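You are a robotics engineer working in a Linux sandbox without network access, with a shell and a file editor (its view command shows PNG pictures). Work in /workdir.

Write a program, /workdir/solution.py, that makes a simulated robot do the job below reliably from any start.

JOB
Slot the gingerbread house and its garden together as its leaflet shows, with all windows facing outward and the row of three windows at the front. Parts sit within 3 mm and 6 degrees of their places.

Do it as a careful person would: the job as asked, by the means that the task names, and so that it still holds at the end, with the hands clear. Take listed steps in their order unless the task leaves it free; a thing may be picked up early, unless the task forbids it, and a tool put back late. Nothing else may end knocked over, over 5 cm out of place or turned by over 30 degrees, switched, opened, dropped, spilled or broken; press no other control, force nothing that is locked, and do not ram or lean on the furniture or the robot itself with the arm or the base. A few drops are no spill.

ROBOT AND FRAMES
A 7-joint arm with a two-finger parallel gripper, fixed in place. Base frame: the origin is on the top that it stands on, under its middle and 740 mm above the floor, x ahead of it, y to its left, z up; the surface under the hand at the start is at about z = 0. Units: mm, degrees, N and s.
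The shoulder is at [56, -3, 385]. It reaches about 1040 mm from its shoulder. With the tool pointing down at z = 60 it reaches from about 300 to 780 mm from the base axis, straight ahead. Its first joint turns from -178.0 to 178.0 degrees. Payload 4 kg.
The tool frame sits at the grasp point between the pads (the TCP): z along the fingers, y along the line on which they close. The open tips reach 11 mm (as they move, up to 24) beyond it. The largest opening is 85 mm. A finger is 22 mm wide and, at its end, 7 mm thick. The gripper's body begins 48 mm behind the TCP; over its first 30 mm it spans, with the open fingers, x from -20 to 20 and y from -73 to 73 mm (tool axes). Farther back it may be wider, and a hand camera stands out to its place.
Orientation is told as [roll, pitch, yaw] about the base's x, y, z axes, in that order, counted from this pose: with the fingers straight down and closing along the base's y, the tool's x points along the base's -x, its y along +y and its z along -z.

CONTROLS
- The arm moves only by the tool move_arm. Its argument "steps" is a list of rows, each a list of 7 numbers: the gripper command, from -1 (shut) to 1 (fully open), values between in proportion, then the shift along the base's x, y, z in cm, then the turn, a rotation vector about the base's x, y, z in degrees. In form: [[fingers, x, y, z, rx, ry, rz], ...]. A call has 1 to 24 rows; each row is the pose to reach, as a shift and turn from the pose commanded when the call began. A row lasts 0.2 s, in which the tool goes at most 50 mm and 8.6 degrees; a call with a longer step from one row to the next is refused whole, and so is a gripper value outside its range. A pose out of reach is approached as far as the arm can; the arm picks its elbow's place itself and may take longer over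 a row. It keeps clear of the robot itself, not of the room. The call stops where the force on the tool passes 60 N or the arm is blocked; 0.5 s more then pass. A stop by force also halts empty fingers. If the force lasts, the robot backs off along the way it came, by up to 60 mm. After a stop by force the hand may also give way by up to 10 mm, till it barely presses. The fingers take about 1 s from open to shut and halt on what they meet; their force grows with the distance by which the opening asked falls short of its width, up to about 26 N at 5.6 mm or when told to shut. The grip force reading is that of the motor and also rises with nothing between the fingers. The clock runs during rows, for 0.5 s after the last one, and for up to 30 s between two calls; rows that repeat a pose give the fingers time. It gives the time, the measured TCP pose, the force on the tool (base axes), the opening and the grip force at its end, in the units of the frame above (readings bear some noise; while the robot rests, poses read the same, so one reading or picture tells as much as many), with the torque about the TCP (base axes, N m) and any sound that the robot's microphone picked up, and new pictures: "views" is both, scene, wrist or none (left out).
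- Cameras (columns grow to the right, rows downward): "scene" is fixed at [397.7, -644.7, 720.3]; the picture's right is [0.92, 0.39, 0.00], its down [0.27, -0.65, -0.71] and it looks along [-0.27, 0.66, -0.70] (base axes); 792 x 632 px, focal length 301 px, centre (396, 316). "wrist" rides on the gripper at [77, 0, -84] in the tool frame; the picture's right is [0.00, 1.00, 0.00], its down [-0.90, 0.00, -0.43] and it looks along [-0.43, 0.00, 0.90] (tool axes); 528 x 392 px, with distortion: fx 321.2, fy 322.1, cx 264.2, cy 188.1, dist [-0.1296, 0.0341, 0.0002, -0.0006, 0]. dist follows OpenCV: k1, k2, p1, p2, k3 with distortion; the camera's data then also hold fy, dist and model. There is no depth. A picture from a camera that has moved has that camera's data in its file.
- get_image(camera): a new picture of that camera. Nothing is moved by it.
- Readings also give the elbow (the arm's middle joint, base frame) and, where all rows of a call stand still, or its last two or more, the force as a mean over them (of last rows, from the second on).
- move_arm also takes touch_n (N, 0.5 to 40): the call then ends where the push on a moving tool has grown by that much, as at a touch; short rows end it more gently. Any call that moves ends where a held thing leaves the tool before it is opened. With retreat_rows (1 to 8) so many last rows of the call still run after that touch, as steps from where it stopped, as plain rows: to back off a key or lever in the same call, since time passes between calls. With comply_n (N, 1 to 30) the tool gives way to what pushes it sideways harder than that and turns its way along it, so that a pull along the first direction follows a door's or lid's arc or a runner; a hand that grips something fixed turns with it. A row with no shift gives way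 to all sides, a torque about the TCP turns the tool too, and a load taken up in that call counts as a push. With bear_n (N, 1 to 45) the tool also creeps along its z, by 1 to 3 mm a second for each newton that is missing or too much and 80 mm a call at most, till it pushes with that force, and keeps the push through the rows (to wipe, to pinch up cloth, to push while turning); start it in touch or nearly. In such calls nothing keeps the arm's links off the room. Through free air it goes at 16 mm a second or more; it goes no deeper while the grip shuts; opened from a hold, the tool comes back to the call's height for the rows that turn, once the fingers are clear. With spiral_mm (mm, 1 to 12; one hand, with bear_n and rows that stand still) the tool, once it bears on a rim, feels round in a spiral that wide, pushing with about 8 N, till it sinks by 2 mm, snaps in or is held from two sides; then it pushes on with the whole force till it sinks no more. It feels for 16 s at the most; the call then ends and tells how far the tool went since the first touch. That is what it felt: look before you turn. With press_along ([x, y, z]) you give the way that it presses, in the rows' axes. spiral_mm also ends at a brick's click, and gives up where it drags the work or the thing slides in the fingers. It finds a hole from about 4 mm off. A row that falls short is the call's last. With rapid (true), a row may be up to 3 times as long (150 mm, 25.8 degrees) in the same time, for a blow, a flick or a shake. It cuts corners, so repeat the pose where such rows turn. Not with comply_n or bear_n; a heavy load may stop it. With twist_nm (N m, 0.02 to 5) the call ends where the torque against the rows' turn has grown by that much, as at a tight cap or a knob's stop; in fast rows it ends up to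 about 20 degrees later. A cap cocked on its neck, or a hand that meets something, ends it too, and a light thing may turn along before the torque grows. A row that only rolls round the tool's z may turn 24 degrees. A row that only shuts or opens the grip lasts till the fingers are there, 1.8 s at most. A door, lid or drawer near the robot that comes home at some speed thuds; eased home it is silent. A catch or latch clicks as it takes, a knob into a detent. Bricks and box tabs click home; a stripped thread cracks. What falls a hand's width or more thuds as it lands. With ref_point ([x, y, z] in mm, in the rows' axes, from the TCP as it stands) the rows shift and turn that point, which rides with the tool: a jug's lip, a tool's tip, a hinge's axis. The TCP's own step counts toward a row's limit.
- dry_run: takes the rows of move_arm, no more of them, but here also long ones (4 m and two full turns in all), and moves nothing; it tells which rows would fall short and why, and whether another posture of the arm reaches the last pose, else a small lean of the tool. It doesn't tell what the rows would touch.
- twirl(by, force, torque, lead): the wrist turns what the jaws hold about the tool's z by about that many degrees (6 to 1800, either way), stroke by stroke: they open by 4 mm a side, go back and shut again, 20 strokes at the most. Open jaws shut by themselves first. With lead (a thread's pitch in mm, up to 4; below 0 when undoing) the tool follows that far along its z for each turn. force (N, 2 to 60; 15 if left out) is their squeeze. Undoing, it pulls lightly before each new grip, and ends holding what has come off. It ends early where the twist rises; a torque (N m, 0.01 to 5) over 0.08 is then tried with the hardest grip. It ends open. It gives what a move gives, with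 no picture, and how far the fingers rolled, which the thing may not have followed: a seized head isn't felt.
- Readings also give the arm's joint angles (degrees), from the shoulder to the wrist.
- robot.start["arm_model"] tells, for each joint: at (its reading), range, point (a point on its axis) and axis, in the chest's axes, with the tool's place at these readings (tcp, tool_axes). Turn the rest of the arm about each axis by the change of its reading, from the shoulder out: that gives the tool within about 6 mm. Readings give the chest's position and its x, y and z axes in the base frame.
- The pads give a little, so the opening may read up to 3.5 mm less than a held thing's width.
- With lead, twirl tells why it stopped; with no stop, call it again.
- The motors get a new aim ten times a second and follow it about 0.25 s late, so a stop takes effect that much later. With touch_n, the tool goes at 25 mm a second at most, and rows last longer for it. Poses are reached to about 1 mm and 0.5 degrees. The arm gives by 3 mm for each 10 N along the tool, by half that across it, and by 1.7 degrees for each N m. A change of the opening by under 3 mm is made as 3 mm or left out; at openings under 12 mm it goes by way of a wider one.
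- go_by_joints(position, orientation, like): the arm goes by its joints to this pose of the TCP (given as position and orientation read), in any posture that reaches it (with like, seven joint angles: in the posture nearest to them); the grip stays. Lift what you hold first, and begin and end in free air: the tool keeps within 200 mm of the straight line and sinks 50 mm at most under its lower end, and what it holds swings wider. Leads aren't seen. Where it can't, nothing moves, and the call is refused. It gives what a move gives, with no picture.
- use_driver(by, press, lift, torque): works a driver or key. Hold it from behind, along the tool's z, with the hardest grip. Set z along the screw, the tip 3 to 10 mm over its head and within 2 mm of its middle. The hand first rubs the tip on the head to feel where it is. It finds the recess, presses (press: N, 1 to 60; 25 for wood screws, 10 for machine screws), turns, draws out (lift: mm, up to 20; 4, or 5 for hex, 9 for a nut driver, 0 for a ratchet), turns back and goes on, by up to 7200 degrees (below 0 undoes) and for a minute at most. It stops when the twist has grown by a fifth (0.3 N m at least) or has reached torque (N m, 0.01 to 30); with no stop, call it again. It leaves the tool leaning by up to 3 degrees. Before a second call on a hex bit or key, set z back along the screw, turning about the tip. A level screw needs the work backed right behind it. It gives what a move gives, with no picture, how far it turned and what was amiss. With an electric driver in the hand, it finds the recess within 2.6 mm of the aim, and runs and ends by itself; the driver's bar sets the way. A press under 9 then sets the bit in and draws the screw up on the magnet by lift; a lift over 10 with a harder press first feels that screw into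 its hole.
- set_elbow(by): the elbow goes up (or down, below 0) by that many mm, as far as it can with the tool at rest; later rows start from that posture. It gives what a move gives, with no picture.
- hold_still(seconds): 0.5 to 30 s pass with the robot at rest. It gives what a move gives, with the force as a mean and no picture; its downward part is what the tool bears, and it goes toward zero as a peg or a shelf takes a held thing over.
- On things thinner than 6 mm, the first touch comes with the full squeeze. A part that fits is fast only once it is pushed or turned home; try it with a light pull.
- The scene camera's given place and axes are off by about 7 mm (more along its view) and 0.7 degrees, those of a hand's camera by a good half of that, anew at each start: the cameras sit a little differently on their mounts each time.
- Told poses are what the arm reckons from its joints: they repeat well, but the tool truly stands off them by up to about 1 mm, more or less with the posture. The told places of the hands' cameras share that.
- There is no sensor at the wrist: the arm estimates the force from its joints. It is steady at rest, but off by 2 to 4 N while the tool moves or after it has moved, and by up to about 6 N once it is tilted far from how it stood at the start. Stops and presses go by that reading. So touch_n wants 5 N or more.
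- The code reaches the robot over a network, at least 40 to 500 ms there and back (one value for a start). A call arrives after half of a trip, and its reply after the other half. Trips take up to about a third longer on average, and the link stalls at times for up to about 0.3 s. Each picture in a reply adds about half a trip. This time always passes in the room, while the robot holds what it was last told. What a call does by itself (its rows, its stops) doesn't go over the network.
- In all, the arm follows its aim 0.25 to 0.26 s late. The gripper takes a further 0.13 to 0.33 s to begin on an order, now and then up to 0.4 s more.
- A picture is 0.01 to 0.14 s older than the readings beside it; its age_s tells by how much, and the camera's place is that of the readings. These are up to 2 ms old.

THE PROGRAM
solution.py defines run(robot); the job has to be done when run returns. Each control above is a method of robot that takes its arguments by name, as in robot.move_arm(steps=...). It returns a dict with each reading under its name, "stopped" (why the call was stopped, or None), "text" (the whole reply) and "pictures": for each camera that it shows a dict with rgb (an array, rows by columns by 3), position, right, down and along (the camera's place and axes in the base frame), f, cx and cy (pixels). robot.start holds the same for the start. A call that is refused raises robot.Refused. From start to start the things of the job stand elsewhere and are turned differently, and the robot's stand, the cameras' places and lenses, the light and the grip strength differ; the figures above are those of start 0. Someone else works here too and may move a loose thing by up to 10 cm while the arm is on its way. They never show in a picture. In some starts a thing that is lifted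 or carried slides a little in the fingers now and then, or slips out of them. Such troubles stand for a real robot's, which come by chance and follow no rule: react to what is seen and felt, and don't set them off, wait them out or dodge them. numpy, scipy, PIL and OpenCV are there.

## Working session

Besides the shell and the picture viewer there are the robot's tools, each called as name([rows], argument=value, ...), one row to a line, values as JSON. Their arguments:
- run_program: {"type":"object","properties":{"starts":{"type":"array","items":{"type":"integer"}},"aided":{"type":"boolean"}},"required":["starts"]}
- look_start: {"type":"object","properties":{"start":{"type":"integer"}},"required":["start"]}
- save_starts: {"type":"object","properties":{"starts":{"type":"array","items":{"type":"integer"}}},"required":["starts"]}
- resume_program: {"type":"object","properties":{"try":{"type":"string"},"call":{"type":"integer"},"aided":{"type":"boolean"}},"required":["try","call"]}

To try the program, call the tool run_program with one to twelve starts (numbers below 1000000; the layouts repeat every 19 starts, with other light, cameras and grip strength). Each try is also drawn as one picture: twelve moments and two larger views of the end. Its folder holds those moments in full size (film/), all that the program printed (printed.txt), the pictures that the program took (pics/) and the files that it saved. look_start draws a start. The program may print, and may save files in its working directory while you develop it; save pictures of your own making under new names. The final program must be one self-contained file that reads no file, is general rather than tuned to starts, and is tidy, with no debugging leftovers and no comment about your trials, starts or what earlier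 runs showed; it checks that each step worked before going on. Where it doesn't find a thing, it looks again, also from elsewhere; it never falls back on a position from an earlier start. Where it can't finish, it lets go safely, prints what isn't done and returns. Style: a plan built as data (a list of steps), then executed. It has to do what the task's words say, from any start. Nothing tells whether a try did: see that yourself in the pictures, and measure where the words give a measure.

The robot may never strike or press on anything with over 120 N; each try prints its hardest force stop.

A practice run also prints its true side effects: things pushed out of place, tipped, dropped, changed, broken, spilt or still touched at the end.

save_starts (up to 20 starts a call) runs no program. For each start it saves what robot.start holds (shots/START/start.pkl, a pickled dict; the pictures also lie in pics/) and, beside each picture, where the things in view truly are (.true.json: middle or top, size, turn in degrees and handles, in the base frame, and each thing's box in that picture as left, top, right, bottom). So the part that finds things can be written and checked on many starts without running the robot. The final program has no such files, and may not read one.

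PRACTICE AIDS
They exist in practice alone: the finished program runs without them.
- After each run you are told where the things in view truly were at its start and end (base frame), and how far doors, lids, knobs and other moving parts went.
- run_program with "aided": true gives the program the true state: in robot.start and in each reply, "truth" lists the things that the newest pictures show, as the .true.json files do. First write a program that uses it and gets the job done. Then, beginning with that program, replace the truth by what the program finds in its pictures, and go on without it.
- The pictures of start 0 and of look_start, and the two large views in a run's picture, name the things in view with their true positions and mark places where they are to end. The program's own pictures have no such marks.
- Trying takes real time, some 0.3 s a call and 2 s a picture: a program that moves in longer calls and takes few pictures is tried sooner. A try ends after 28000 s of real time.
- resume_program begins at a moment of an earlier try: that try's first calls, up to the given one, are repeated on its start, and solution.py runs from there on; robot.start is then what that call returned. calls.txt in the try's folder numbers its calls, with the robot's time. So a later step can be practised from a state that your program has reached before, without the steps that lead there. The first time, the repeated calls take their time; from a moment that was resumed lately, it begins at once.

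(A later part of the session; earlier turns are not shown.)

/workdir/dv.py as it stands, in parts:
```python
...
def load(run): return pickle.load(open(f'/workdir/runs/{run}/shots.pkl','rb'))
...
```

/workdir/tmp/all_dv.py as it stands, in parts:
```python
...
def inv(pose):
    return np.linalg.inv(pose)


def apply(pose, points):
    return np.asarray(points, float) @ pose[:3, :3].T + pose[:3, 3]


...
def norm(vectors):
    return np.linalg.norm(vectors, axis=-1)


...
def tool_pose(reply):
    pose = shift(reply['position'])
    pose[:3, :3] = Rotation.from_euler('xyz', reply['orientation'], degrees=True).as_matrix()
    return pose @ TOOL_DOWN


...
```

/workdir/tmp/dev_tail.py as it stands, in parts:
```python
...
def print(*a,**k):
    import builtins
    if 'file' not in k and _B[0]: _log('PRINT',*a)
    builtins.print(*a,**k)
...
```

```bash
cd /workdir; for s in 8 11 9 10; do echo == $s; sed -n '/choose lamp/,$p' runs/019_start$s/dev.txt | grep -v "seat base\|track\|search" | cut -c1-170 | head -19; done
```

```text
== 8
[1093|404|2342] choose lamp post [ 179.88  687.17 -174.73] 0.1s
[1112|407|2382]   squeeze 1.7 1.4 19.2 tilt 1 20.5
[1113|408|2384]   held lamp0.81/90 [ 0.36 -0.46  0.02 -0.18 -0.25 -0.01] F 0.9 h 17.1 Wz -1.7
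[1117|409|2393]   held lamp0.96/89 [ 0.11 -0.36  0.   -0.12 -0.07  0.02] F 1.2 h 44.5 Wz -0.4
[1118|410|2396]   held lamp0.91/89 [ 0.01 -0.31  0.03 -0.08  0.   -0.01] F 1.5 h 13.8 Wz 0.5
[1119|411|2398]   held lamp0.87/90 [ 0.15 -0.44  0.07 -0.15 -0.08  0.08] F 1.4 h 15.5 Wz -1.5
[1120|412|2400]   held lamp0.95/90 [ 0.09 -0.39  0.14 -0.11 -0.04  0.06] F 1.5 h 13.9 Wz -0.1
[1121|413|2402]   held lamp0.93/88 [ 0.15 -0.24  0.65 -0.3  -0.28  0.18] F 1.5 h 8.5 Wz 0.9
[1122|414|2404]  ! see_held it has slid in the fingers [('lamp', 0.86), ('lamp', 0.88), ('lamp', 0.87), ('lamp', 0.87), ('lamp', 0.87)]
[1122|414|2404]  ! enter it has slid in the fingers [('lamp', 0.86), ('lamp', 0.88), ('lamp', 0.87), ('lamp', 0.87), ('lamp', 0.87)]
[1123|414|2406] PRINT lamp post: it has slid in the fingers
[1130|415|2423]   PUT BACK
[1130|415|2423] choose lamp post [179.81 686.58 117.73] 0.1s
[1154|418|2482]   squeeze 2.3 1.4 19.2 tilt 0 20.5
[1155|419|2484]   held lamp0.86/90 [ 0.31 -0.24 -0.15  0.04 -0.11  0.01] F 0.9 h 19.4 Wz -1.6
[1159|420|2493]   held lamp0.97/84 [ 0.1  -0.13 -0.22  0.09  0.02  0.12] F 1.3 h 44.1 Wz -2.0
[1160|421|2495]   held lamp0.96/71 [ 0.78 -0.62 -0.11 -0.2  -0.38  0.09] F 1.0 h 14.8 Wz -0.8
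[1161|422|2497]   held lamp0.92/89 [ 0.15 -0.35 -0.05 -0.01  0.02  0.04] F 1.4 h 13.9 Wz -0.4
[1162|423|2499]   held lamp0.93/70 [ 0.2  -0.2  -0.13  0.06 -0.02  0.14] F 1.4 h 14.6 Wz -1.1
== 11
[1041|435|1968] choose lamp post [576.47 249.77 -37.36] 0.1s
[1059|439|1998]   squeeze 1.6 1.5 19.2 tilt 0 20.5
[1060|440|1999]   held lamp0.70/91 [-0.28 -0.01  1.07 -0.81 -0.36 -0.08] F 1.7 h 16.8 Wz 0.6 best 0.72 [-0.25 -0.05  0.81 -0.97 -0.47 -0.11]
[1063|441|2006]   held lamp0.87/90 [-0.41  0.16  1.03 -0.69 -0.22 -0.09] F 1.5 h 45.7 Wz 0.2
[1064|442|2008]   held lamp0.78/92 [ 0.11 -1.39  1.25 -1.59 -0.53  0.02] F 0.9 h 14.9 Wz 0.5
[1065|443|2009]   held lamp0.75/92 [-0.46 -0.19  1.03 -0.93 -0.17 -0.09] F 1.4 h 14.0 Wz 1.6
[1066|444|2011]   held lamp0.76/91 [-0.54  0.18  0.99 -0.7  -0.13 -0.03] F 0.6 h 14.3 Wz -0.1
[1067|445|2013]   held lamp0.71/92 [-1.07  0.53  1.17 -0.6   0.15 -0.1 ] F 1.2 h 8.4 Wz 1.7
[1068|446|2014]  ! see_held it has slid in the fingers [('lamp', 0.78), ('lamp', 0.78), ('lamp', 0.8), ('lamp', 0.66), ('lamp', 0.81)]
[1068|446|2014]  ! enter it has slid in the fingers [('lamp', 0.78), ('lamp', 0.78), ('lamp', 0.8), ('lamp', 0.66), ('lamp', 0.81)]
[1069|446|2016] PRINT lamp post: it has slid in the fingers
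[1075|447|2030]   PUT BACK
[1075|447|2030] choose lamp post [576.39 249.5   88.92] 0.1s
[1105|450|2082]   squeeze 3.8 1.8 17.1 tilt -1 20.5
[1106|451|2084]  ! see_held it has slid in the fingers [('lamp', 0.07), ('lamp', 0.07), ('lamp', 0.06), ('lamp', 0.02), ('lamp', 0.04)]
[1106|451|2084] PRINT lamp post: it has slid in the fingers
[1112|452|2092]   PUT BACK
[1112|452|2092] choose lamp post [575.55 249.58  92.  ] 0.1s
[1186|475|2233] PRINT lamp post: a lamp is nowhere to be seen
== 9
[1102|522|2484] choose lamp post [209.1  697.62 177.15] 0.1s
[1119|525|2522]   squeeze 1.6 1.3 19.2 tilt 10 20.5
[1120|526|2524]   held lamp0.93/95 [ 0.53  0.26  0.36  0.07 -0.51  0.02] F 1.5 h 17.3 Wz -1.3
[1124|527|2534]   held lamp0.87/95 [ 0.49  0.3   0.36  0.14 -0.47  0.07] F 1.4 h 44.9 Wz -0.2
[1125|528|2537]   held lamp0.86/95 [ 0.46  0.25  0.26  0.08 -0.48  0.02] F 1.3 h 14.4 Wz -0.1
[1126|529|2539]   held lamp0.86/95 [ 0.58  0.23  0.22  0.06 -0.55 -0.07] F 1.4 h 14.6 Wz 0.1
[1127|530|2541]   held lamp0.88/95 [ 0.59  0.2   0.32  0.06 -0.54 -0.02] F 1.6 h 14.2 Wz 0.3
[1128|531|2543]   held lamp0.83/92 [ 0.37  0.47  0.31  0.17 -0.46  0.  ] F 1.5 h 8.2 Wz 2.7
[1129|532|2544]   held lamp0.80/91 [-0.41  1.28  1.43  0.21 -0.38 -0.03] F 1.6 h 5.1 Wz 1.6
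[1129|532|2544]   ENTER False
[1130|533|2546]   held lamp0.84/97 [ 0.06  0.34  1.37 -0.25 -0.61 -0.1 ] F 1.3 h 15.8 Wz 0.1
[1131|534|2549]   held lamp0.84/97 [-0.01  0.33  1.38 -0.26 -0.56 -0.09] F 0.9 h 14.1 Wz 1.3
[1132|535|2551]   held lamp0.83/97 [-0.04  0.33  1.37 -0.28 -0.54 -0.08] F 1.2 h 14.0 Wz 0.4
[1133|536|2553]   held lamp0.81/97 [-0.05  0.33  1.43 -0.25 -0.53 -0.09] F 1.7 h 14.0 Wz -0.3
[1134|537|2555]   held lamp0.79/93 [-1.03  0.64  1.33 -0.12  0.04 -0.12] F 1.5 h 8.2 Wz -0.7
[1135|538|2557]   held lamp0.14/86 [-0.25 -0.06  0.1  -0.29  0.33 -0.17] F 0.8 h 6.2 Wz 1.1 SLID 0.86 [ 0.26 -0.03  4.04 -0.21 -0.47 -0.08]
[1135|538|2557]   ENTER False
[1136|539|2559]   held lamp0.82/99 [-0.41 -0.51 -0.07 -0.13  0.34 -0.06] F 0.7 h 16.3 Wz 0.8
[1137|540|2562]   held lamp0.83/99 [-0.51 -0.28 -0.18 -0.05  0.4  -0.07] F 1.5 h 13.9 Wz -0.3
== 10
[1311|517|2713] choose lamp post [214.69 681.56 173.06] 0.1s
[1335|520|2757]   squeeze 2.3 1.5 19.2 tilt 0 20.5
[1336|521|2759]  ! see_held it has slid in the fingers [('lamp', 0.59), ('lamp', 0.57), ('lamp', 0.2), ('lamp', 0.07), ('lamp', 0.15)]
[1336|521|2759] PRINT lamp post: it has slid in the fingers
[1340|523|2765]  ! put_back the arm didn't get there (None) []
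[1340|523|2765] SKIP lamp post the arm didn't get there (None)
[1340|523|2765] PRINT SKIP lamp post the arm didn't get there (None)
[1340|523|2765] PRINT placed 12 calls 1340 pics 524 sim 2765.2 real 3102 cpu 184
```

```bash
cd /workdir; for s in 8 11 9 10 7; do echo == $s; sed -n '/choose right rail/,/choose pillar/p' runs/019_start$s/dev.txt | grep -v "seat base\|search" | cut -c1-170 | head -14; done
```

```text
== 8
[1030|378|2193] choose right railing [534.05  72.85  92.76] 2.5s
[1033|379|2200]   track raili0.86/77 [-0.17 -0.52  0.2  -1.86 -0.08  0.14]
[1036|380|2207]   track raili0.72/59 [ 0.58 -2.02  0.22 -0.7  -0.22 -0.27]
[1037|381|2210]   track raili0.33/90 [-0.48 -0.37  0.34 -0.57  0.03 -2.37]
[1038|381|2211] PRINT right railing: it isn't where it was
[1038|381|2211] choose right railing [532.59  72.02 -87.37] 2.4s
[1041|382|2220]   track raili0.78/78 [-0.72  1.98  0.08  1.29  0.05  0.4 ]
[1044|383|2228]   track raili0.72/86 [ 0.85 -1.64  0.28  0.17 -0.14 -0.36]
[1045|384|2230]   track raili0.33/91 [-0.44 -0.64  0.36 -0.38  0.06 -1.83]
[1046|384|2232] PRINT right railing: it isn't where it was
[1046|384|2232] choose right railing [532.94  71.9  -87.33] 2.3s
[1049|385|2240]   track raili0.81/78 [-0.88  1.71  0.25  1.76  0.05  0.05]
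[1052|386|2248]   track raili0.73/56 [ 1.01 -2.05  0.25 -0.51 -0.3  -0.09]
[1053|387|2250]   track raili0.25/69 [-2.07 -0.86  0.16 -0.42  0.02 -4.5 ]
== 11
[764|306|1474] choose right railing [ 220.95 -486.53   41.65] 2.4s
[767|307|1479]   track raili0.77/77 [-0.07 -0.19 -0.16 -0.17 -0.08  0.14]
[770|308|1487]   track raili0.90/81 [-0.93 -0.51  0.43 -0.45  0.35 -0.08]
[771|309|1489]   track raili0.50/82 [-1.7  -0.28  0.63 -0.44  0.04  0.1 ]
[772|310|1490]   track raili0.59/84 [ 0.19  0.33  0.65  0.36  0.03 -0.19]
[775|310|1496]   squeeze 0.7 4.6 8.1 tilt 40 8
[776|311|1497]   held raili0.89/56 [ 0.21 -0.08  0.02  1.04  0.12 -0.  ] F 4.4 h 16.5 Wz -0.8
[780|312|1504]   held raili0.71/56 [ 0.22  0.03  0.03  1.05  0.17 -0.07] F 4.8 h 60.1 Wz -0.1
[781|313|1506]   held raili0.84/55 [ 0.02 -0.01  0.06  0.93  0.14 -0.01] F 4.4 h 27.6 Wz 1.1
[782|314|1507]   held raili0.65/56 [-0.12 -0.23  0.07  0.49  0.09  0.19] F 4.6 h 14.8 Wz 0.6 best 0.75 [ 4.63 -0.31  1.32  0.44 -1.35  0.03]
[783|315|1509]   held raili0.78/47 [ 0.02  0.36 -0.02  1.72  0.13 -0.11] F 4.5 h 9.4 Wz 4.1
[783|315|1509]   ENTER False
[784|316|1511]   held raili0.70/55 [ 0.06 -0.02 -0.01  0.82  0.15 -0.05] F 4.4 h 14.6 Wz 1.2 best 0.82 [ 1.03 -0.05  0.87  0.85 -1.83 -0.01]
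[785|317|1514]   held raili0.66/56 [ 0.03 -0.52 -0.01  0.33 -0.06  0.28] F 4.5 h 14.4 Wz 0.5 best 0.75 [ 3.6  -0.59  1.26  0.38 -2.67  0.29]
== 9
[787|331|1818] choose right railing [535.17 -43.96 -84.86] 1.8s
[790|332|1824]   track raili0.88/71 [0.01 0.04 0.44 0.5  0.03 0.12]
[793|333|1832]   track raili0.94/50 [-0.87 -0.14 -0.3   0.39  0.03 -0.36]
[794|334|1834]   track raili0.72/70 [-0.7   0.26  0.16  0.2   0.    0.06]
[799|334|1844]   squeeze 0.8 4.9 8.0 tilt 40 8
[800|335|1846]   held raili0.91/53 [ 0.1  -0.73 -0.19 -0.4  -0.26  0.37] F 4.1 h 16.1 Wz -0.6
[804|336|1853]   held raili0.93/52 [ 0.14 -0.3  -0.19  0.04 -0.18  0.03] F 4.5 h 60.0 Wz -1.6
[805|337|1855]   held raili0.82/51 [ 0.04 -0.33 -0.07  0.27 -0.02  0.26] F 4.4 h 28.2 Wz -0.1
[806|338|1857]   held raili0.83/50 [ 0.19 -0.61 -0.25 -0.13 -0.26  0.22] F 4.9 h 13.7 Wz -1.4
[807|339|1859]   held raili0.78/52 [ 0.21 -0.83 -0.2  -1.   -0.29  0.3 ] F 5.3 h 14.6 Wz -0.4
[808|340|1861]   held raili0.85/52 [ 0.16 -0.89 -0.22 -0.92 -0.28  0.78] F 4.4 h 13.7 Wz -0.5
[809|341|1863]   held raili0.77/41 [ 0.22 -0.38 -0.32  0.22 -0.19  0.07] F 5.1 h 10.1 Wz 4.7
[809|341|1863]   ENTER False
[810|342|1865]   held raili0.67/53 [ 0.15 -0.92 -0.24 -0.7  -0.29  0.76] F 5.1 h 14.0 Wz -0.9 best 0.76 [ 0.47 -0.91 -0.13 -0.91 -1.46  0.67]
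== 10
[1005|363|2141] choose right railing [522.51 -73.75  85.16] 1.9s
[1008|364|2146]   track raili0.85/77 [ 0.07  0.09  0.34 -1.15 -0.06 -0.22]
[1011|365|2154]   track raili0.95/62 [-1.83  0.04  0.49 -0.23  0.28 -0.38]
[1012|366|2156]   track raili0.51/104 [7.37 0.62 0.52 0.42 0.05 0.65]
[1013|367|2157]   track raili0.51/106 [ 3.32  1.27  1.47  2.43 -0.2   0.05]
[1014|368|2159]   track raili0.60/95 [ 4.35 -1.16  0.12  0.73  0.01  0.36]
[1015|368|2162]   squeeze 0.7 1.7 10.8 tilt 40 8
[1016|369|2164]  ! see_held it has slid in the fingers [('railing', 0.25), ('railing', 0.81), ('railing', 0.51), ('railing', 0.75), ('railing', 0.32)]
[1016|369|2164] PRINT right railing: it has slid in the fingers
[1022|370|2174]   PUT BACK
[1022|370|2174] choose right railing [522.83 -60.44  85.6 ] 1.8s
[1025|371|2182]   track raili0.25/74 [ 1.4  -0.99 -0.05  0.05 -0.13  0.49]
[1031|373|2189]   track raili0.84/77 [-0.08 -0.28  0.21 -0.83 -0.04  0.18]
[1034|374|2196]   track raili0.87/89 [-1.38  0.43  0.1   0.39  0.23 -0.24]
== 7
[844|349|1745] choose right railing [464.44 283.9  134.02] 1.7s
[847|350|1750]   track raili0.85/72 [-0.19 -0.01  0.19 -0.1  -0.2   0.17]
[850|351|1756]   track raili0.87/84 [ 0.39  0.44 -0.14 -0.02  0.13 -0.35]
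[851|352|1758]   track raili0.55/83 [ 0.69 -0.53 -0.08 -0.46  0.01  0.64]
[858|352|1771]   squeeze 0.8 5.3 8.0 tilt 40 8
[859|353|1772]   held raili0.86/51 [-0.2  -0.56  0.56 -0.05  0.2   0.78] F 4.9 h 16.9 Wz -2.9
[862|354|1778]   held raili0.76/56 [-0.13 -0.44  0.29 -0.27 -0.12  0.47] F 5.2 h 60.2 Wz -2.2
[863|355|1780]   held raili0.70/56 [-0.19 -0.41  0.25 -0.17 -0.04  0.39] F 5.6 h 28.2 Wz -0.7 best 0.81 [10.39  0.23 12.79  0.33  3.65 -2.05]
[864|356|1782]   held raili0.63/58 [ 0.06 -0.36  0.04  0.13 -0.04  0.38] F 5.1 h 14.3 Wz -1.5 best 0.78 [ 3.89 -0.39  1.29  0.22 -2.25  0.16]
[865|357|1784]   held raili0.66/58 [ 0.05 -0.74  0.03 -0.49 -0.1   0.64] F 4.9 h 14.1 Wz -1.4 best 0.85 [ 8.37  0.02 11.1   0.4   1.05 -1.31]
[866|358|1786]  ! see_held it has slid in the fingers [('railing', 0.67), ('railing', 0.65), ('railing', 0.55), ('railing', 0.51), ('railing', 0.61)]
[866|358|1786] PRINT right railing: it has slid in the fingers
[869|359|1792]   STOP move_arm stopped in row 7: the force on the tool changed by as much as was asked; the commanded pos [0.5, 2.6, -2.6] 8.0 5.6
[872|359|1797]   PUT BACK
```

```bash
cd /workdir; cat > tmp/mv.py <<'E'
# true displacements of things between pictures: free (not near the tool) and in the tool's frame
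exec(open('/workdir/dv.py').read())
for name in sys.argv[1:]:
    S=load(name);print('==',name);known=[]
    for i,s in enumerate(S):
        T=tool_pose(s);used=set()
        for t in s.get('truth',[]):
            c=np.array(t['centre']);loc=apply(inv(T),c);held=s['grasp_force']>.5 and 3<s['width']<45 and norm(loc[:2])<45 and loc[2]<110
            cand=[k for k in known if k['name']==t['name'] and id(k) not in used]
            def d(k): return min(norm(k['c']-c),norm(k['loc']-loc) if k['held'] else 1e9)
            k=min(cand,key=d) if cand else None
            two=any(w in t['name'] for w in('gable','roof','stack','pot','railing'))
            if k is None or (two and len([q for q in known if q['name']==t['name']])<2 and d(k)>30):
                k=dict(name=t['name'],c=c,loc=loc,held=held,i=i,tilt=t.get('tilt'));known.append(k)
            elif held and k['held'] and i==k['i']+1:
                if norm(loc-k['loc'])>1.9: print(i,t['name'],'SLIDE',loc-k['loc'],'z',c[2],'tilt',k['tilt'],t.get('tilt'),'F',s['grasp_force'])
            elif not held and not k['held'] and norm(c-k['c'])>3.5: print(i,f"(last {k['i']})",t['name'],'MOVED',k['c'],c-k['c'],'tilt',k['tilt'],t.get('tilt'))
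            used.add(id(k));k.update(c=c,loc=loc,held=held,i=i,tilt=t.get('tilt'))
E
python tmp/mv.py 019_start{3,4,6,7,8,9,10,11} | grep -v "lamp" | cut -c1-130 | head -120
```

```text
== 019_start3
43 gingerbread bay window SLIDE [ 2.01 -0.04 -0.47] z 84.0 tilt 0 1 F 1.1
44 gingerbread base SLIDE [ -4.78   0.65 -29.28] z 12.0 tilt 0 0 F 1.0
49 gingerbread base SLIDE [-0.44 -0.07 -3.17] z 12.0 tilt 0 0 F 0.7
62 gingerbread base SLIDE [-0.06  0.22 -7.27] z 12.0 tilt 0 0 F 3.1
74 gingerbread base SLIDE [ 0.38  0.01 -7.7 ] z 12.0 tilt 0 0 F 4.3
75 gingerbread base SLIDE [-0.3   0.06  7.3 ] z 12.0 tilt 0 0 F 4.0
76 gingerbread base SLIDE [ 0.64  0.06 -2.65] z 12.0 tilt 0 0 F 3.6
79 gingerbread base SLIDE [ 0.54  0.18 -7.38] z 12.0 tilt 0 0 F 4.2
80 gingerbread base SLIDE [-0.23 -0.15 -4.25] z 12.0 tilt 0 0 F 4.0
142 iced biscuit door SLIDE [ -0.19   0.28 -15.77] z 46.0 tilt 0 0 F 4.4
143 iced biscuit door SLIDE [-0.1   0.57 -2.74] z 46.0 tilt 0 0 F 3.7
143 gingerbread bay window SLIDE [-0.09  0.58 -2.81] z 40.0 tilt 0 0 F 3.7
153 gingerbread back wall SLIDE [-1.71  0.17 -3.83] z 79.0 tilt 0 0 F 1.2
154 gingerbread back wall SLIDE [-0.98 -0.47 -3.59] z 79.0 tilt 0 0 F 1.6
174 tree trunk biscuit SLIDE [-0.9  -0.02 -8.17] z 50.0 tilt 0 0 F 3.6
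175 tree trunk biscuit SLIDE [ -5.03   0.1  -23.99] z 50.0 tilt 0 0 F 4.4
176 tree trunk biscuit SLIDE [-1.17  0.34 -7.72] z 50.0 tilt 0 1 F 3.3
177 tree trunk biscuit SLIDE [ -1.71   0.61 -11.92] z 50.0 tilt 1 2 F 3.4
178 tree trunk biscuit SLIDE [-0.24 -0.07 -2.15] z 50.0 tilt 2 2 F 3.5
309 biscuit railing SLIDE [ 6.68  0.66 20.13] z 31.0 tilt 0 0 F 3.7
310 biscuit railing SLIDE [ -6.5    0.24 -30.76] z 31.0 tilt 0 0 F 3.6
314 biscuit railing SLIDE [-1.62  0.33 -7.23] z 31.0 tilt 0 0 F 4.3
315 biscuit railing SLIDE [-0.62  0.3  -4.66] z 31.0 tilt 0 0 F 3.5
323 biscuit railing SLIDE [ 7.39 -1.57 19.57] z 31.0 tilt 0 0 F 4.1
324 biscuit railing SLIDE [ -8.2    0.99 -30.66] z 31.0 tilt 0 0 F 3.8
330 biscuit railing SLIDE [-0.81  0.4  -6.79] z 31.0 tilt 0 0 F 3.6
331 biscuit railing SLIDE [-1.11 -0.4  -4.76] z 31.0 tilt 0 0 F 4.1
339 biscuit railing SLIDE [ 5.86 -0.9  19.73] z 31.0 tilt 0 0 F 3.7
340 biscuit railing SLIDE [ -7.75   0.31 -30.72] z 31.0 tilt 0 0 F 4.1
342 biscuit railing SLIDE [-1.37  0.03 -6.26] z 31.0 tilt 0 0 F 4.2
343 biscuit railing SLIDE [-0.95 -0.19 -4.5 ] z 31.0 tilt 0 0 F 4.3
350 biscuit railing SLIDE [ 5.56 -1.2  18.42] z 31.0 tilt 0 0 F 3.9
351 biscuit railing SLIDE [ -6.96  -0.03 -30.52] z 31.0 tilt 0 0 F 3.6
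352 biscuit railing SLIDE [-0.71 -0.38 -6.37] z 31.0 tilt 0 0 F 4.1
353 biscuit railing SLIDE [-0.55  0.27 -4.17] z 31.0 tilt 0 0 F 3.7
== 019_start4
== 019_start6
29 gingerbread base SLIDE [-2.63  0.06 -6.81] z 12.0 tilt 0 0 F 1.7
30 gingerbread base SLIDE [-1.42 -0.15 -4.17] z 12.0 tilt 0 0 F 2.2
31 gingerbread base SLIDE [-0.84  0.52 -2.77] z 12.0 tilt 0 0 F 2.0
46 gingerbread base SLIDE [-0.07  0.07 -6.9 ] z 12.0 tilt 0 0 F 4.6
47 gingerbread base SLIDE [ 0.25 -0.18 -4.1 ] z 12.0 tilt 0 0 F 4.7
48 gingerbread base SLIDE [-0.29  0.03 -3.4 ] z 12.0 tilt 0 0 F 4.7
105 iced biscuit door SLIDE [-0.24  0.35 -2.95] z 46.0 tilt 0 0 F 5.0
105 gingerbread bay window SLIDE [-0.25  0.35 -3.03] z 40.0 tilt 0 0 F 5.0
116 gingerbread back wall SLIDE [ 1.42  0.22 -5.77] z 79.0 tilt 0 0 F 1.7
117 gingerbread back wall SLIDE [ 1.14 -0.29 -4.17] z 79.0 tilt 0 0 F 1.1
118 gingerbread back wall SLIDE [ 0.03 -0.38 -2.82] z 79.0 tilt 0 0 F 1.9
128 gingerbread back wall SLIDE [ 1.91  0.02 -6.57] z 79.0 tilt 0 0 F 2.3
129 gingerbread back wall SLIDE [ 0.16 -0.03 -4.85] z 79.0 tilt 0 0 F 2.2
130 gingerbread back wall SLIDE [ 0.58 -0.06 -2.23] z 79.0 tilt 0 0 F 2.4
142 gingerbread back wall SLIDE [ 1.46  0.03 -6.49] z 79.0 tilt 0 0 F 1.6
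143 gingerbread back wall SLIDE [ 0.71  0.07 -4.87] z 79.0 tilt 0 0 F 1.8
144 gingerbread back wall SLIDE [ 0.49  0.01 -2.62] z 79.0 tilt 0 0 F 1.5
181 chimney stack SLIDE [  5.2    0.38 -32.46] z 192.0 tilt 0 0 F 2.5
182 chimney stack SLIDE [ 1.53 -0.05 -6.84] z 192.0 tilt 0 0 F 2.4
183 chimney stack SLIDE [-0.02  0.04 -2.03] z 192.0 tilt 0 0 F 2.3
184 chimney stack SLIDE [ 0.43  0.02 -3.48] z 192.0 tilt 0 0 F 1.7
191 chimney stack SLIDE [ -5.01  -0.21 -31.59] z 192.0 tilt 0 0 F 2.3
198 chimney stack SLIDE [-1.62  0.01 -7.53] z 192.0 tilt 0 0 F 2.3
199 chimney stack SLIDE [-0.26  0.4  -3.  ] z 192.0 tilt 0 0 F 1.8
200 chimney stack SLIDE [-0.8  -0.13 -2.71] z 192.0 tilt 0 0 F 2.6
225 tree trunk biscuit SLIDE [-3.56  0.27 -8.92] z 50.0 tilt 0 0 F 4.6
226 tree trunk biscuit SLIDE [ -8.25  -0.3  -22.92] z 50.0 tilt 0 0 F 5.3
227 tree trunk biscuit SLIDE [-3.33  0.27 -7.35] z 50.0 tilt 0 0 F 4.6
228 tree trunk biscuit SLIDE [ -3.72  -0.54 -10.88] z 50.0 tilt 0 0 F 4.6
419 biscuit railing SLIDE [-11.11   0.65 -28.24] z 31.0 tilt 0 0 F 4.5
420 biscuit railing SLIDE [-2.55 -0.06 -5.98] z 31.0 tilt 0 0 F 5.1
421 biscuit railing SLIDE [-1.3   0.33 -4.65] z 31.0 tilt 0 0 F 5.5
422 biscuit railing SLIDE [-0.98 -0.07 -2.41] z 31.0 tilt 0 0 F 4.7
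429 biscuit railing SLIDE [10.18  0.84 17.63] z 31.0 tilt 0 0 F 4.8
430 biscuit railing SLIDE [-13.    -1.69 -29.01] z 31.0 tilt 0 0 F 5.0
432 biscuit railing SLIDE [-2.42  0.31 -7.31] z 31.0 tilt 0 0 F 4.4
433 biscuit railing SLIDE [-1.26 -0.14 -4.11] z 31.0 tilt 0 0 F 4.6
440 biscuit railing SLIDE [10.85  0.52 17.35] z 31.0 tilt 0 0 F 5.4
441 biscuit railing SLIDE [-14.4   -0.83 -27.86] z 31.0 tilt 0 0 F 5.1
442 biscuit railing SLIDE [ 1.86  1.1  -0.53] z 31.0 tilt 0 0 F 5.3
445 biscuit railing SLIDE [-2.6   0.4  -6.39] z 31.0 tilt 0 0 F 5.3
446 biscuit railing SLIDE [-1.59 -0.01 -4.11] z 31.0 tilt 0 0 F 5.5
447 biscuit railing SLIDE [-0.71 -0.13 -2.08] z 31.0 tilt 0 0 F 5.0
454 biscuit railing SLIDE [ 9.52 -0.17 18.87] z 31.0 tilt 0 0 F 4.9
455 biscuit railing SLIDE [-12.84  -0.69 -29.09] z 31.0 tilt 0 0 F 4.7
458 biscuit railing SLIDE [-1.68  0.31 -5.34] z 31.0 tilt 0 0 F 5.2
459 biscuit railing SLIDE [-1.66 -0.01 -4.08] z 31.0 tilt 0 0 F 5.0
460 biscuit railing SLIDE [-1.41 -0.61 -2.06] z 31.0 tilt 0 0 F 5.1
468 biscuit railing SLIDE [10.11  1.32 18.52] z 31.0 tilt 0 0 F 4.7
469 biscuit railing SLIDE [-13.31  -0.27 -29.76] z 31.0 tilt 0 0 F 5.1
470 biscuit railing SLIDE [-1.56 -0.06 -6.86] z 31.0 tilt 0 0 F 4.8
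471 biscuit railing SLIDE [-1.45  0.18 -3.94] z 31.0 tilt 0 0 F 5.0
472 biscuit railing SLIDE [-1.13 -0.31 -1.94] z 31.0 tilt 0 0 F 4.9
== 019_start7
25 gingerbread base SLIDE [ 11.04  -0.93 -27.79] z 12.0 tilt 0 0 F 1.9
26 gingerbread base SLIDE [ 2.72 -0.22 -6.46] z 12.0 tilt 0 0 F 1.5
27 gingerbread base SLIDE [ 1.06  0.15 -4.09] z 12.0 tilt 0 0 F 2.0
28 gingerbread base SLIDE [ 1.22 -0.05 -3.07] z 12.0 tilt 0 0 F 1.7
36 gingerbread bay window SLIDE [ -4.74   0.58 -29.03] z 40.0 tilt 0 0 F 5.2
44 gingerbread base SLIDE [-2.24 -0.66 -6.91] z 12.0 tilt 0 0 F 4.8
44 gingerbread bay window SLIDE [-2.2  -0.61 -6.91] z 40.0 tilt 0 0 F 4.8
45 gingerbread base SLIDE [-0.43 -0.09 -4.05] z 12.0 tilt 0 0 F 5.0
45 gingerbread bay window SLIDE [-0.43 -0.13 -4.09] z 40.0 tilt 0 0 F 5.0
46 gingerbread base SLIDE [-0.39  0.05 -2.87] z 12.0 tilt 0 0 F 5.2
46 gingerbread bay window SLIDE [-0.39  0.05 -2.87] z 40.0 tilt 0 0 F 5.2
154 iced biscuit door SLIDE [  0.04   0.1  -15.76] z 46.0 tilt 0 0 F 4.4
155 iced biscuit door SLIDE [-0.29 -0.44 -2.65] z 46.0 tilt 0 0 F 5.4
155 gingerbread bay window SLIDE [-0.3  -0.44 -2.74] z 40.0 tilt 0 0 F 5.4
165 gingerbread back wall SLIDE [-1.07  0.23 -2.67] z 79.0 tilt 0 0 F 1.7
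216 gingerbread front wall SLIDE [-1.27  0.02 -2.61] z 79.0 tilt 0 0 F 1.7
248 chimney stack SLIDE [-10.49  -0.39 -28.03] z 192.0 tilt 0 0 F 2.8
250 chimney stack SLIDE [-1.82 -0.26 -6.26] z 192.0 tilt 0 0 F 2.6
251 chimney stack SLIDE [-1.55 -0.04 -2.95] z 192.0 tilt 0 0 F 2.7
252 chimney stack SLIDE [-1.11  0.04 -2.79] z 192.0 tilt 0 0 F 2.5
259 chimney stack SLIDE [ -5.98  -2.5  -29.95] z 192.0 tilt 0 0 F 2.0
260 chimney stack SLIDE [-0.69  1.98  0.62] z 192.0 tilt 0 0 F 1.8
262 chimney stack SLIDE [-0.81  0.03 -7.27] z 192.0 tilt 0 0 F 2.3
263 chimney stack SLIDE [-0.65  0.06 -2.63] z 192.0 tilt 0 0 F 2.8
264 chimney stack SLIDE [-0.9   0.03 -2.79] z 192.0 tilt 0 0 F 2.6
288 tree trunk biscuit SLIDE [-1.4  -0.47 -1.47] z 50.0 tilt 0 0 F 5.1
293 tree trunk biscuit SLIDE [-0.66  0.23 -9.6 ] z 50.0 tilt 0 0 F 5.2
294 tree trunk biscuit SLIDE [ -5.7   -0.66 -23.35] z 50.0 tilt 0 0 F 5.1
```

```bash
cd /workdir; sed -i "s/if norm(loc-k\['loc'\])>1.9: print/if norm(loc-k['loc'])>1.9 and norm(c-k['c'])>1.9: print/" tmp/mv.py; python tmp/mv.py 019_start{3,4,6,7,8,9,10,11} | grep -v "lamp" | sed 's/gingerbread //;s/biscuit //' | cut -c1-110 | head -70
```

```text
== 019_start3
43 bay window SLIDE [ 2.01 -0.04 -0.47] z 84.0 tilt 0 1 F 1.1
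== 019_start4
== 019_start6
== 019_start7
295 tree trunk SLIDE [ 1.25  0.03 -8.46] z 50.0 tilt 0 3 F 5.3
374 (last 373) railing MOVED [463. 286.  24.] [-1.  2. 17.] tilt 0 8
375 (last 374) railing MOVED [462. 288.  41.] [ 3. -4. 16.] tilt 8 19
376 (last 375) railing MOVED [465. 284.  57.] [  6.  -6. -33.] tilt 19 0
== 019_start8
134 (last 133) roof MOVED [236. 551.  14.] [-59.  20.   0.] tilt 0 0
== 019_start9
146 (last 145) roof MOVED [209. 571.  14.] [ 24. -71.   0.] tilt 0 0
256 tree trunk SLIDE [-7.14  0.09 -5.09] z 50.0 tilt 0 5 F 4.5
== 019_start10
307 tree trunk SLIDE [-4.6  0.6 -3.3] z 49.0 tilt 0 3 F 3.8
437 railing SLIDE [-1.48  0.25 -2.24] z 40.0 tilt 2 9 F 4.5
== 019_start11
206 (last 205) chimney stack MOVED [783.  66.  15.] [-91.   5.   0.] tilt 0 0
```

```bash
cd /workdir; grep -n "SLID\|has slid\|slipped\|left the tool" runs/019_start*/dev.txt | grep -v "lamp\|rail\|! enter\|PRINT" | cut -c10-200 | head -40; sed -n '/choose front wall/,$p' runs/019_start3/dev.txt | head -24 | cut -c1-170
```

```text
start10/dev.txt:162:[249|100|536]  ! see_held it has slid in the fingers [('front_wall', 0.32), ('front_wall', 0.59), ('front_wall', 0.56), ('front_wall', 0.31), ('front_wall', 0.52)]
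start10/dev.txt:367:[771|291|1676]  ! see_held it has slid in the fingers [('crown', 0.24), ('crown', 0.18), ('crown', 0.68), ('crown', 0.9), ('crown', 0.77)]
start10/dev.txt:389:[814|307|1754]  ! see_held it has slid in the fingers [('crown', 0.69), ('crown', 0.36), ('crown', 0.84), ('crown', 0.42), ('crown', 0.34)]
start10/dev.txt:416:[875|326|1862]  ! see_held it has slid in the fingers [('crown', 0.95), ('crown', 0.95), ('crown', 0.71), ('crown', 0.35), ('crown', 0.44)]
start11/dev.txt:620:[954|385|1823]   held pilla0.62/124 [ 0.9  -0.65 -0.07 -0.49 -1.39 -0.22] F 4.4 h 13.7 Wz -0.3 SLID 0.84 [-1.78  1.16 -0.56  1.24  1.    0.35]
start3/dev.txt:77:[176|62|366]  ! see_held it has slid in the fingers [('door', 0.41), ('door', 0.59), ('door', 0.7), ('door', 0.33), ('door', 0.77)]
start3/dev.txt:100:[205|74|423]   held door0.66/46 [-0.44  0.54  0.02  0.41  0.31  0.09] F 4.3 h 9.3 Wz 0.8 SLID 0.87 [-0.99  0.47  2.57  0.3   2.3   0.16]
start7/dev.txt:567:[676|290|1385]   held crown0.48/38 [ 0.5   0.23  0.1   0.02 -0.34  0.56] F 5.4 h 53.9 Wz -0.7 SLID 0.7 [ 2.59  0.67 -1.72  0.17  0.23  0.3 ]
start7/dev.txt:573:[679|293|1392]   held crown0.42/42 [-0.13 -0.3   0.05 -0.2   0.08 -0.11] F 5.2 h 47.2 Wz -0.2 SLID 0.71 [-0.55  0.45  0.48  0.53 -0.17  0.87]
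start8/dev.txt:388:[554|225|1251]   held crown0.46/49 [ 0.13  0.87  0.11  0.64 -0.05  0.78] F 3.0 h 55.0 Wz -1.2 SLID 0.67 [ 3.28  0.46 -0.87  0.28  0.02  0.43]
start9/dev.txt:177:[256|106|594]  ! see_held it has slid in the fingers [('front_wall', 0.09), ('front_wall', 0.16), ('front_wall', 0.16), ('front_wall', 0.15), ('front_wall', 0.28)]
start9/dev.txt:211:[295|126|697]  ! see_held it has slid in the fingers [('front_wall', 0.16), ('front_wall', 0.25), ('front_wall', 0.34), ('front_wall', 0.13), ('front_wall', 0.25)]
[306|120|623] choose front wall [452.34  62.87 144.59] 0.0s
[310|121|631]   track front0.60/342 [-0.17  4.72  1.21  2.61 -0.38 -0.19]
[310|121|631]   trim 1.96
[313|122|638]   track front0.47/247 [0.16 0.46 0.61 2.55 0.09 0.12]
[314|123|641]   track front0.27/452 [-0.01 -4.11 -0.02 -0.34  0.02  0.01]
[315|123|642] PRINT front wall: it isn't where it was
[315|123|642] choose front wall [449.34  58.65 144.52] 0.0s
[318|124|649]   track front0.60/342 [ 0.18 -0.13  0.8   2.61 -0.5   0.05]
[318|124|649]   trim 2.02
[321|125|656]   track front0.61/260 [ 1.27  0.49 -0.27  2.65 -0.85  0.01]
[322|126|658]   track front0.05/550 [-1.71 -2.97  0.15 -0.65  0.42 -0.74]
[323|126|660] PRINT front wall: it isn't where it was
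[323|126|660] choose front wall [447.94  59.2  144.55] 0.0s
[326|127|667]   track front0.60/345 [-1.53 -1.31  1.11  2.44 -0.26 -0.12]
[326|127|667]   trim 2.68
[329|128|674]   track front0.64/278 [-0.42 -3.9   0.51  0.04  0.17  0.21]
[330|129|676]   track front0.64/294 [ 0.67  0.43  0.09  0.42 -0.06  0.2 ]
[335|129|686]   squeeze 0.8 4.1 7.5 tilt 0 8
[336|130|688]   held front0.75/170 [ 0.35  0.87  0.    0.34 -0.09 -0.06] F 3.5 h 4.5 Wz -1.3
[340|131|696]   held front0.66/124 [ 0.29 -0.16 -0.02 -0.21 -0.1  -0.02] F 3.8 h 139.5 Wz -1.1 best 0.64 [ 5.21 -0.45 -0.39 -0.34 -3.58 -0.32]
[340|131|696]   seat base0.82/303 gable0.84/175 gable0.83/146 off [  0.3   -8.11 139.46   0.14  -0.29  -0.24] hosts [ 0.07 -0.4   0.51  0.19]
[341|132|700]   held front0.52/107 [ 0.24  0.95  0.07  0.42 -0.04 -0.13] F 4.3 h 66.2 Wz 0.0 best 0.65 [ 2.34  0.88 -0.1   0.43 -3.75 -0.6 ]
[341|132|700]   seat base0.87/309 gable0.73/308 gable0.66/58 off [-0.92 -2.94 66.06  0.69  0.29  0.09] hosts [ 0.29 -0.38  0.5   0.21]
[342|133|702]   held front0.55/112 [ 0.44  0.42  0.05  0.13 -0.14 -0.09] F 4.0 h 52.6 Wz -0.7 best 0.58 [ 6.88  1.38  3.62  0.86 -5.58 -0.7 ]
```

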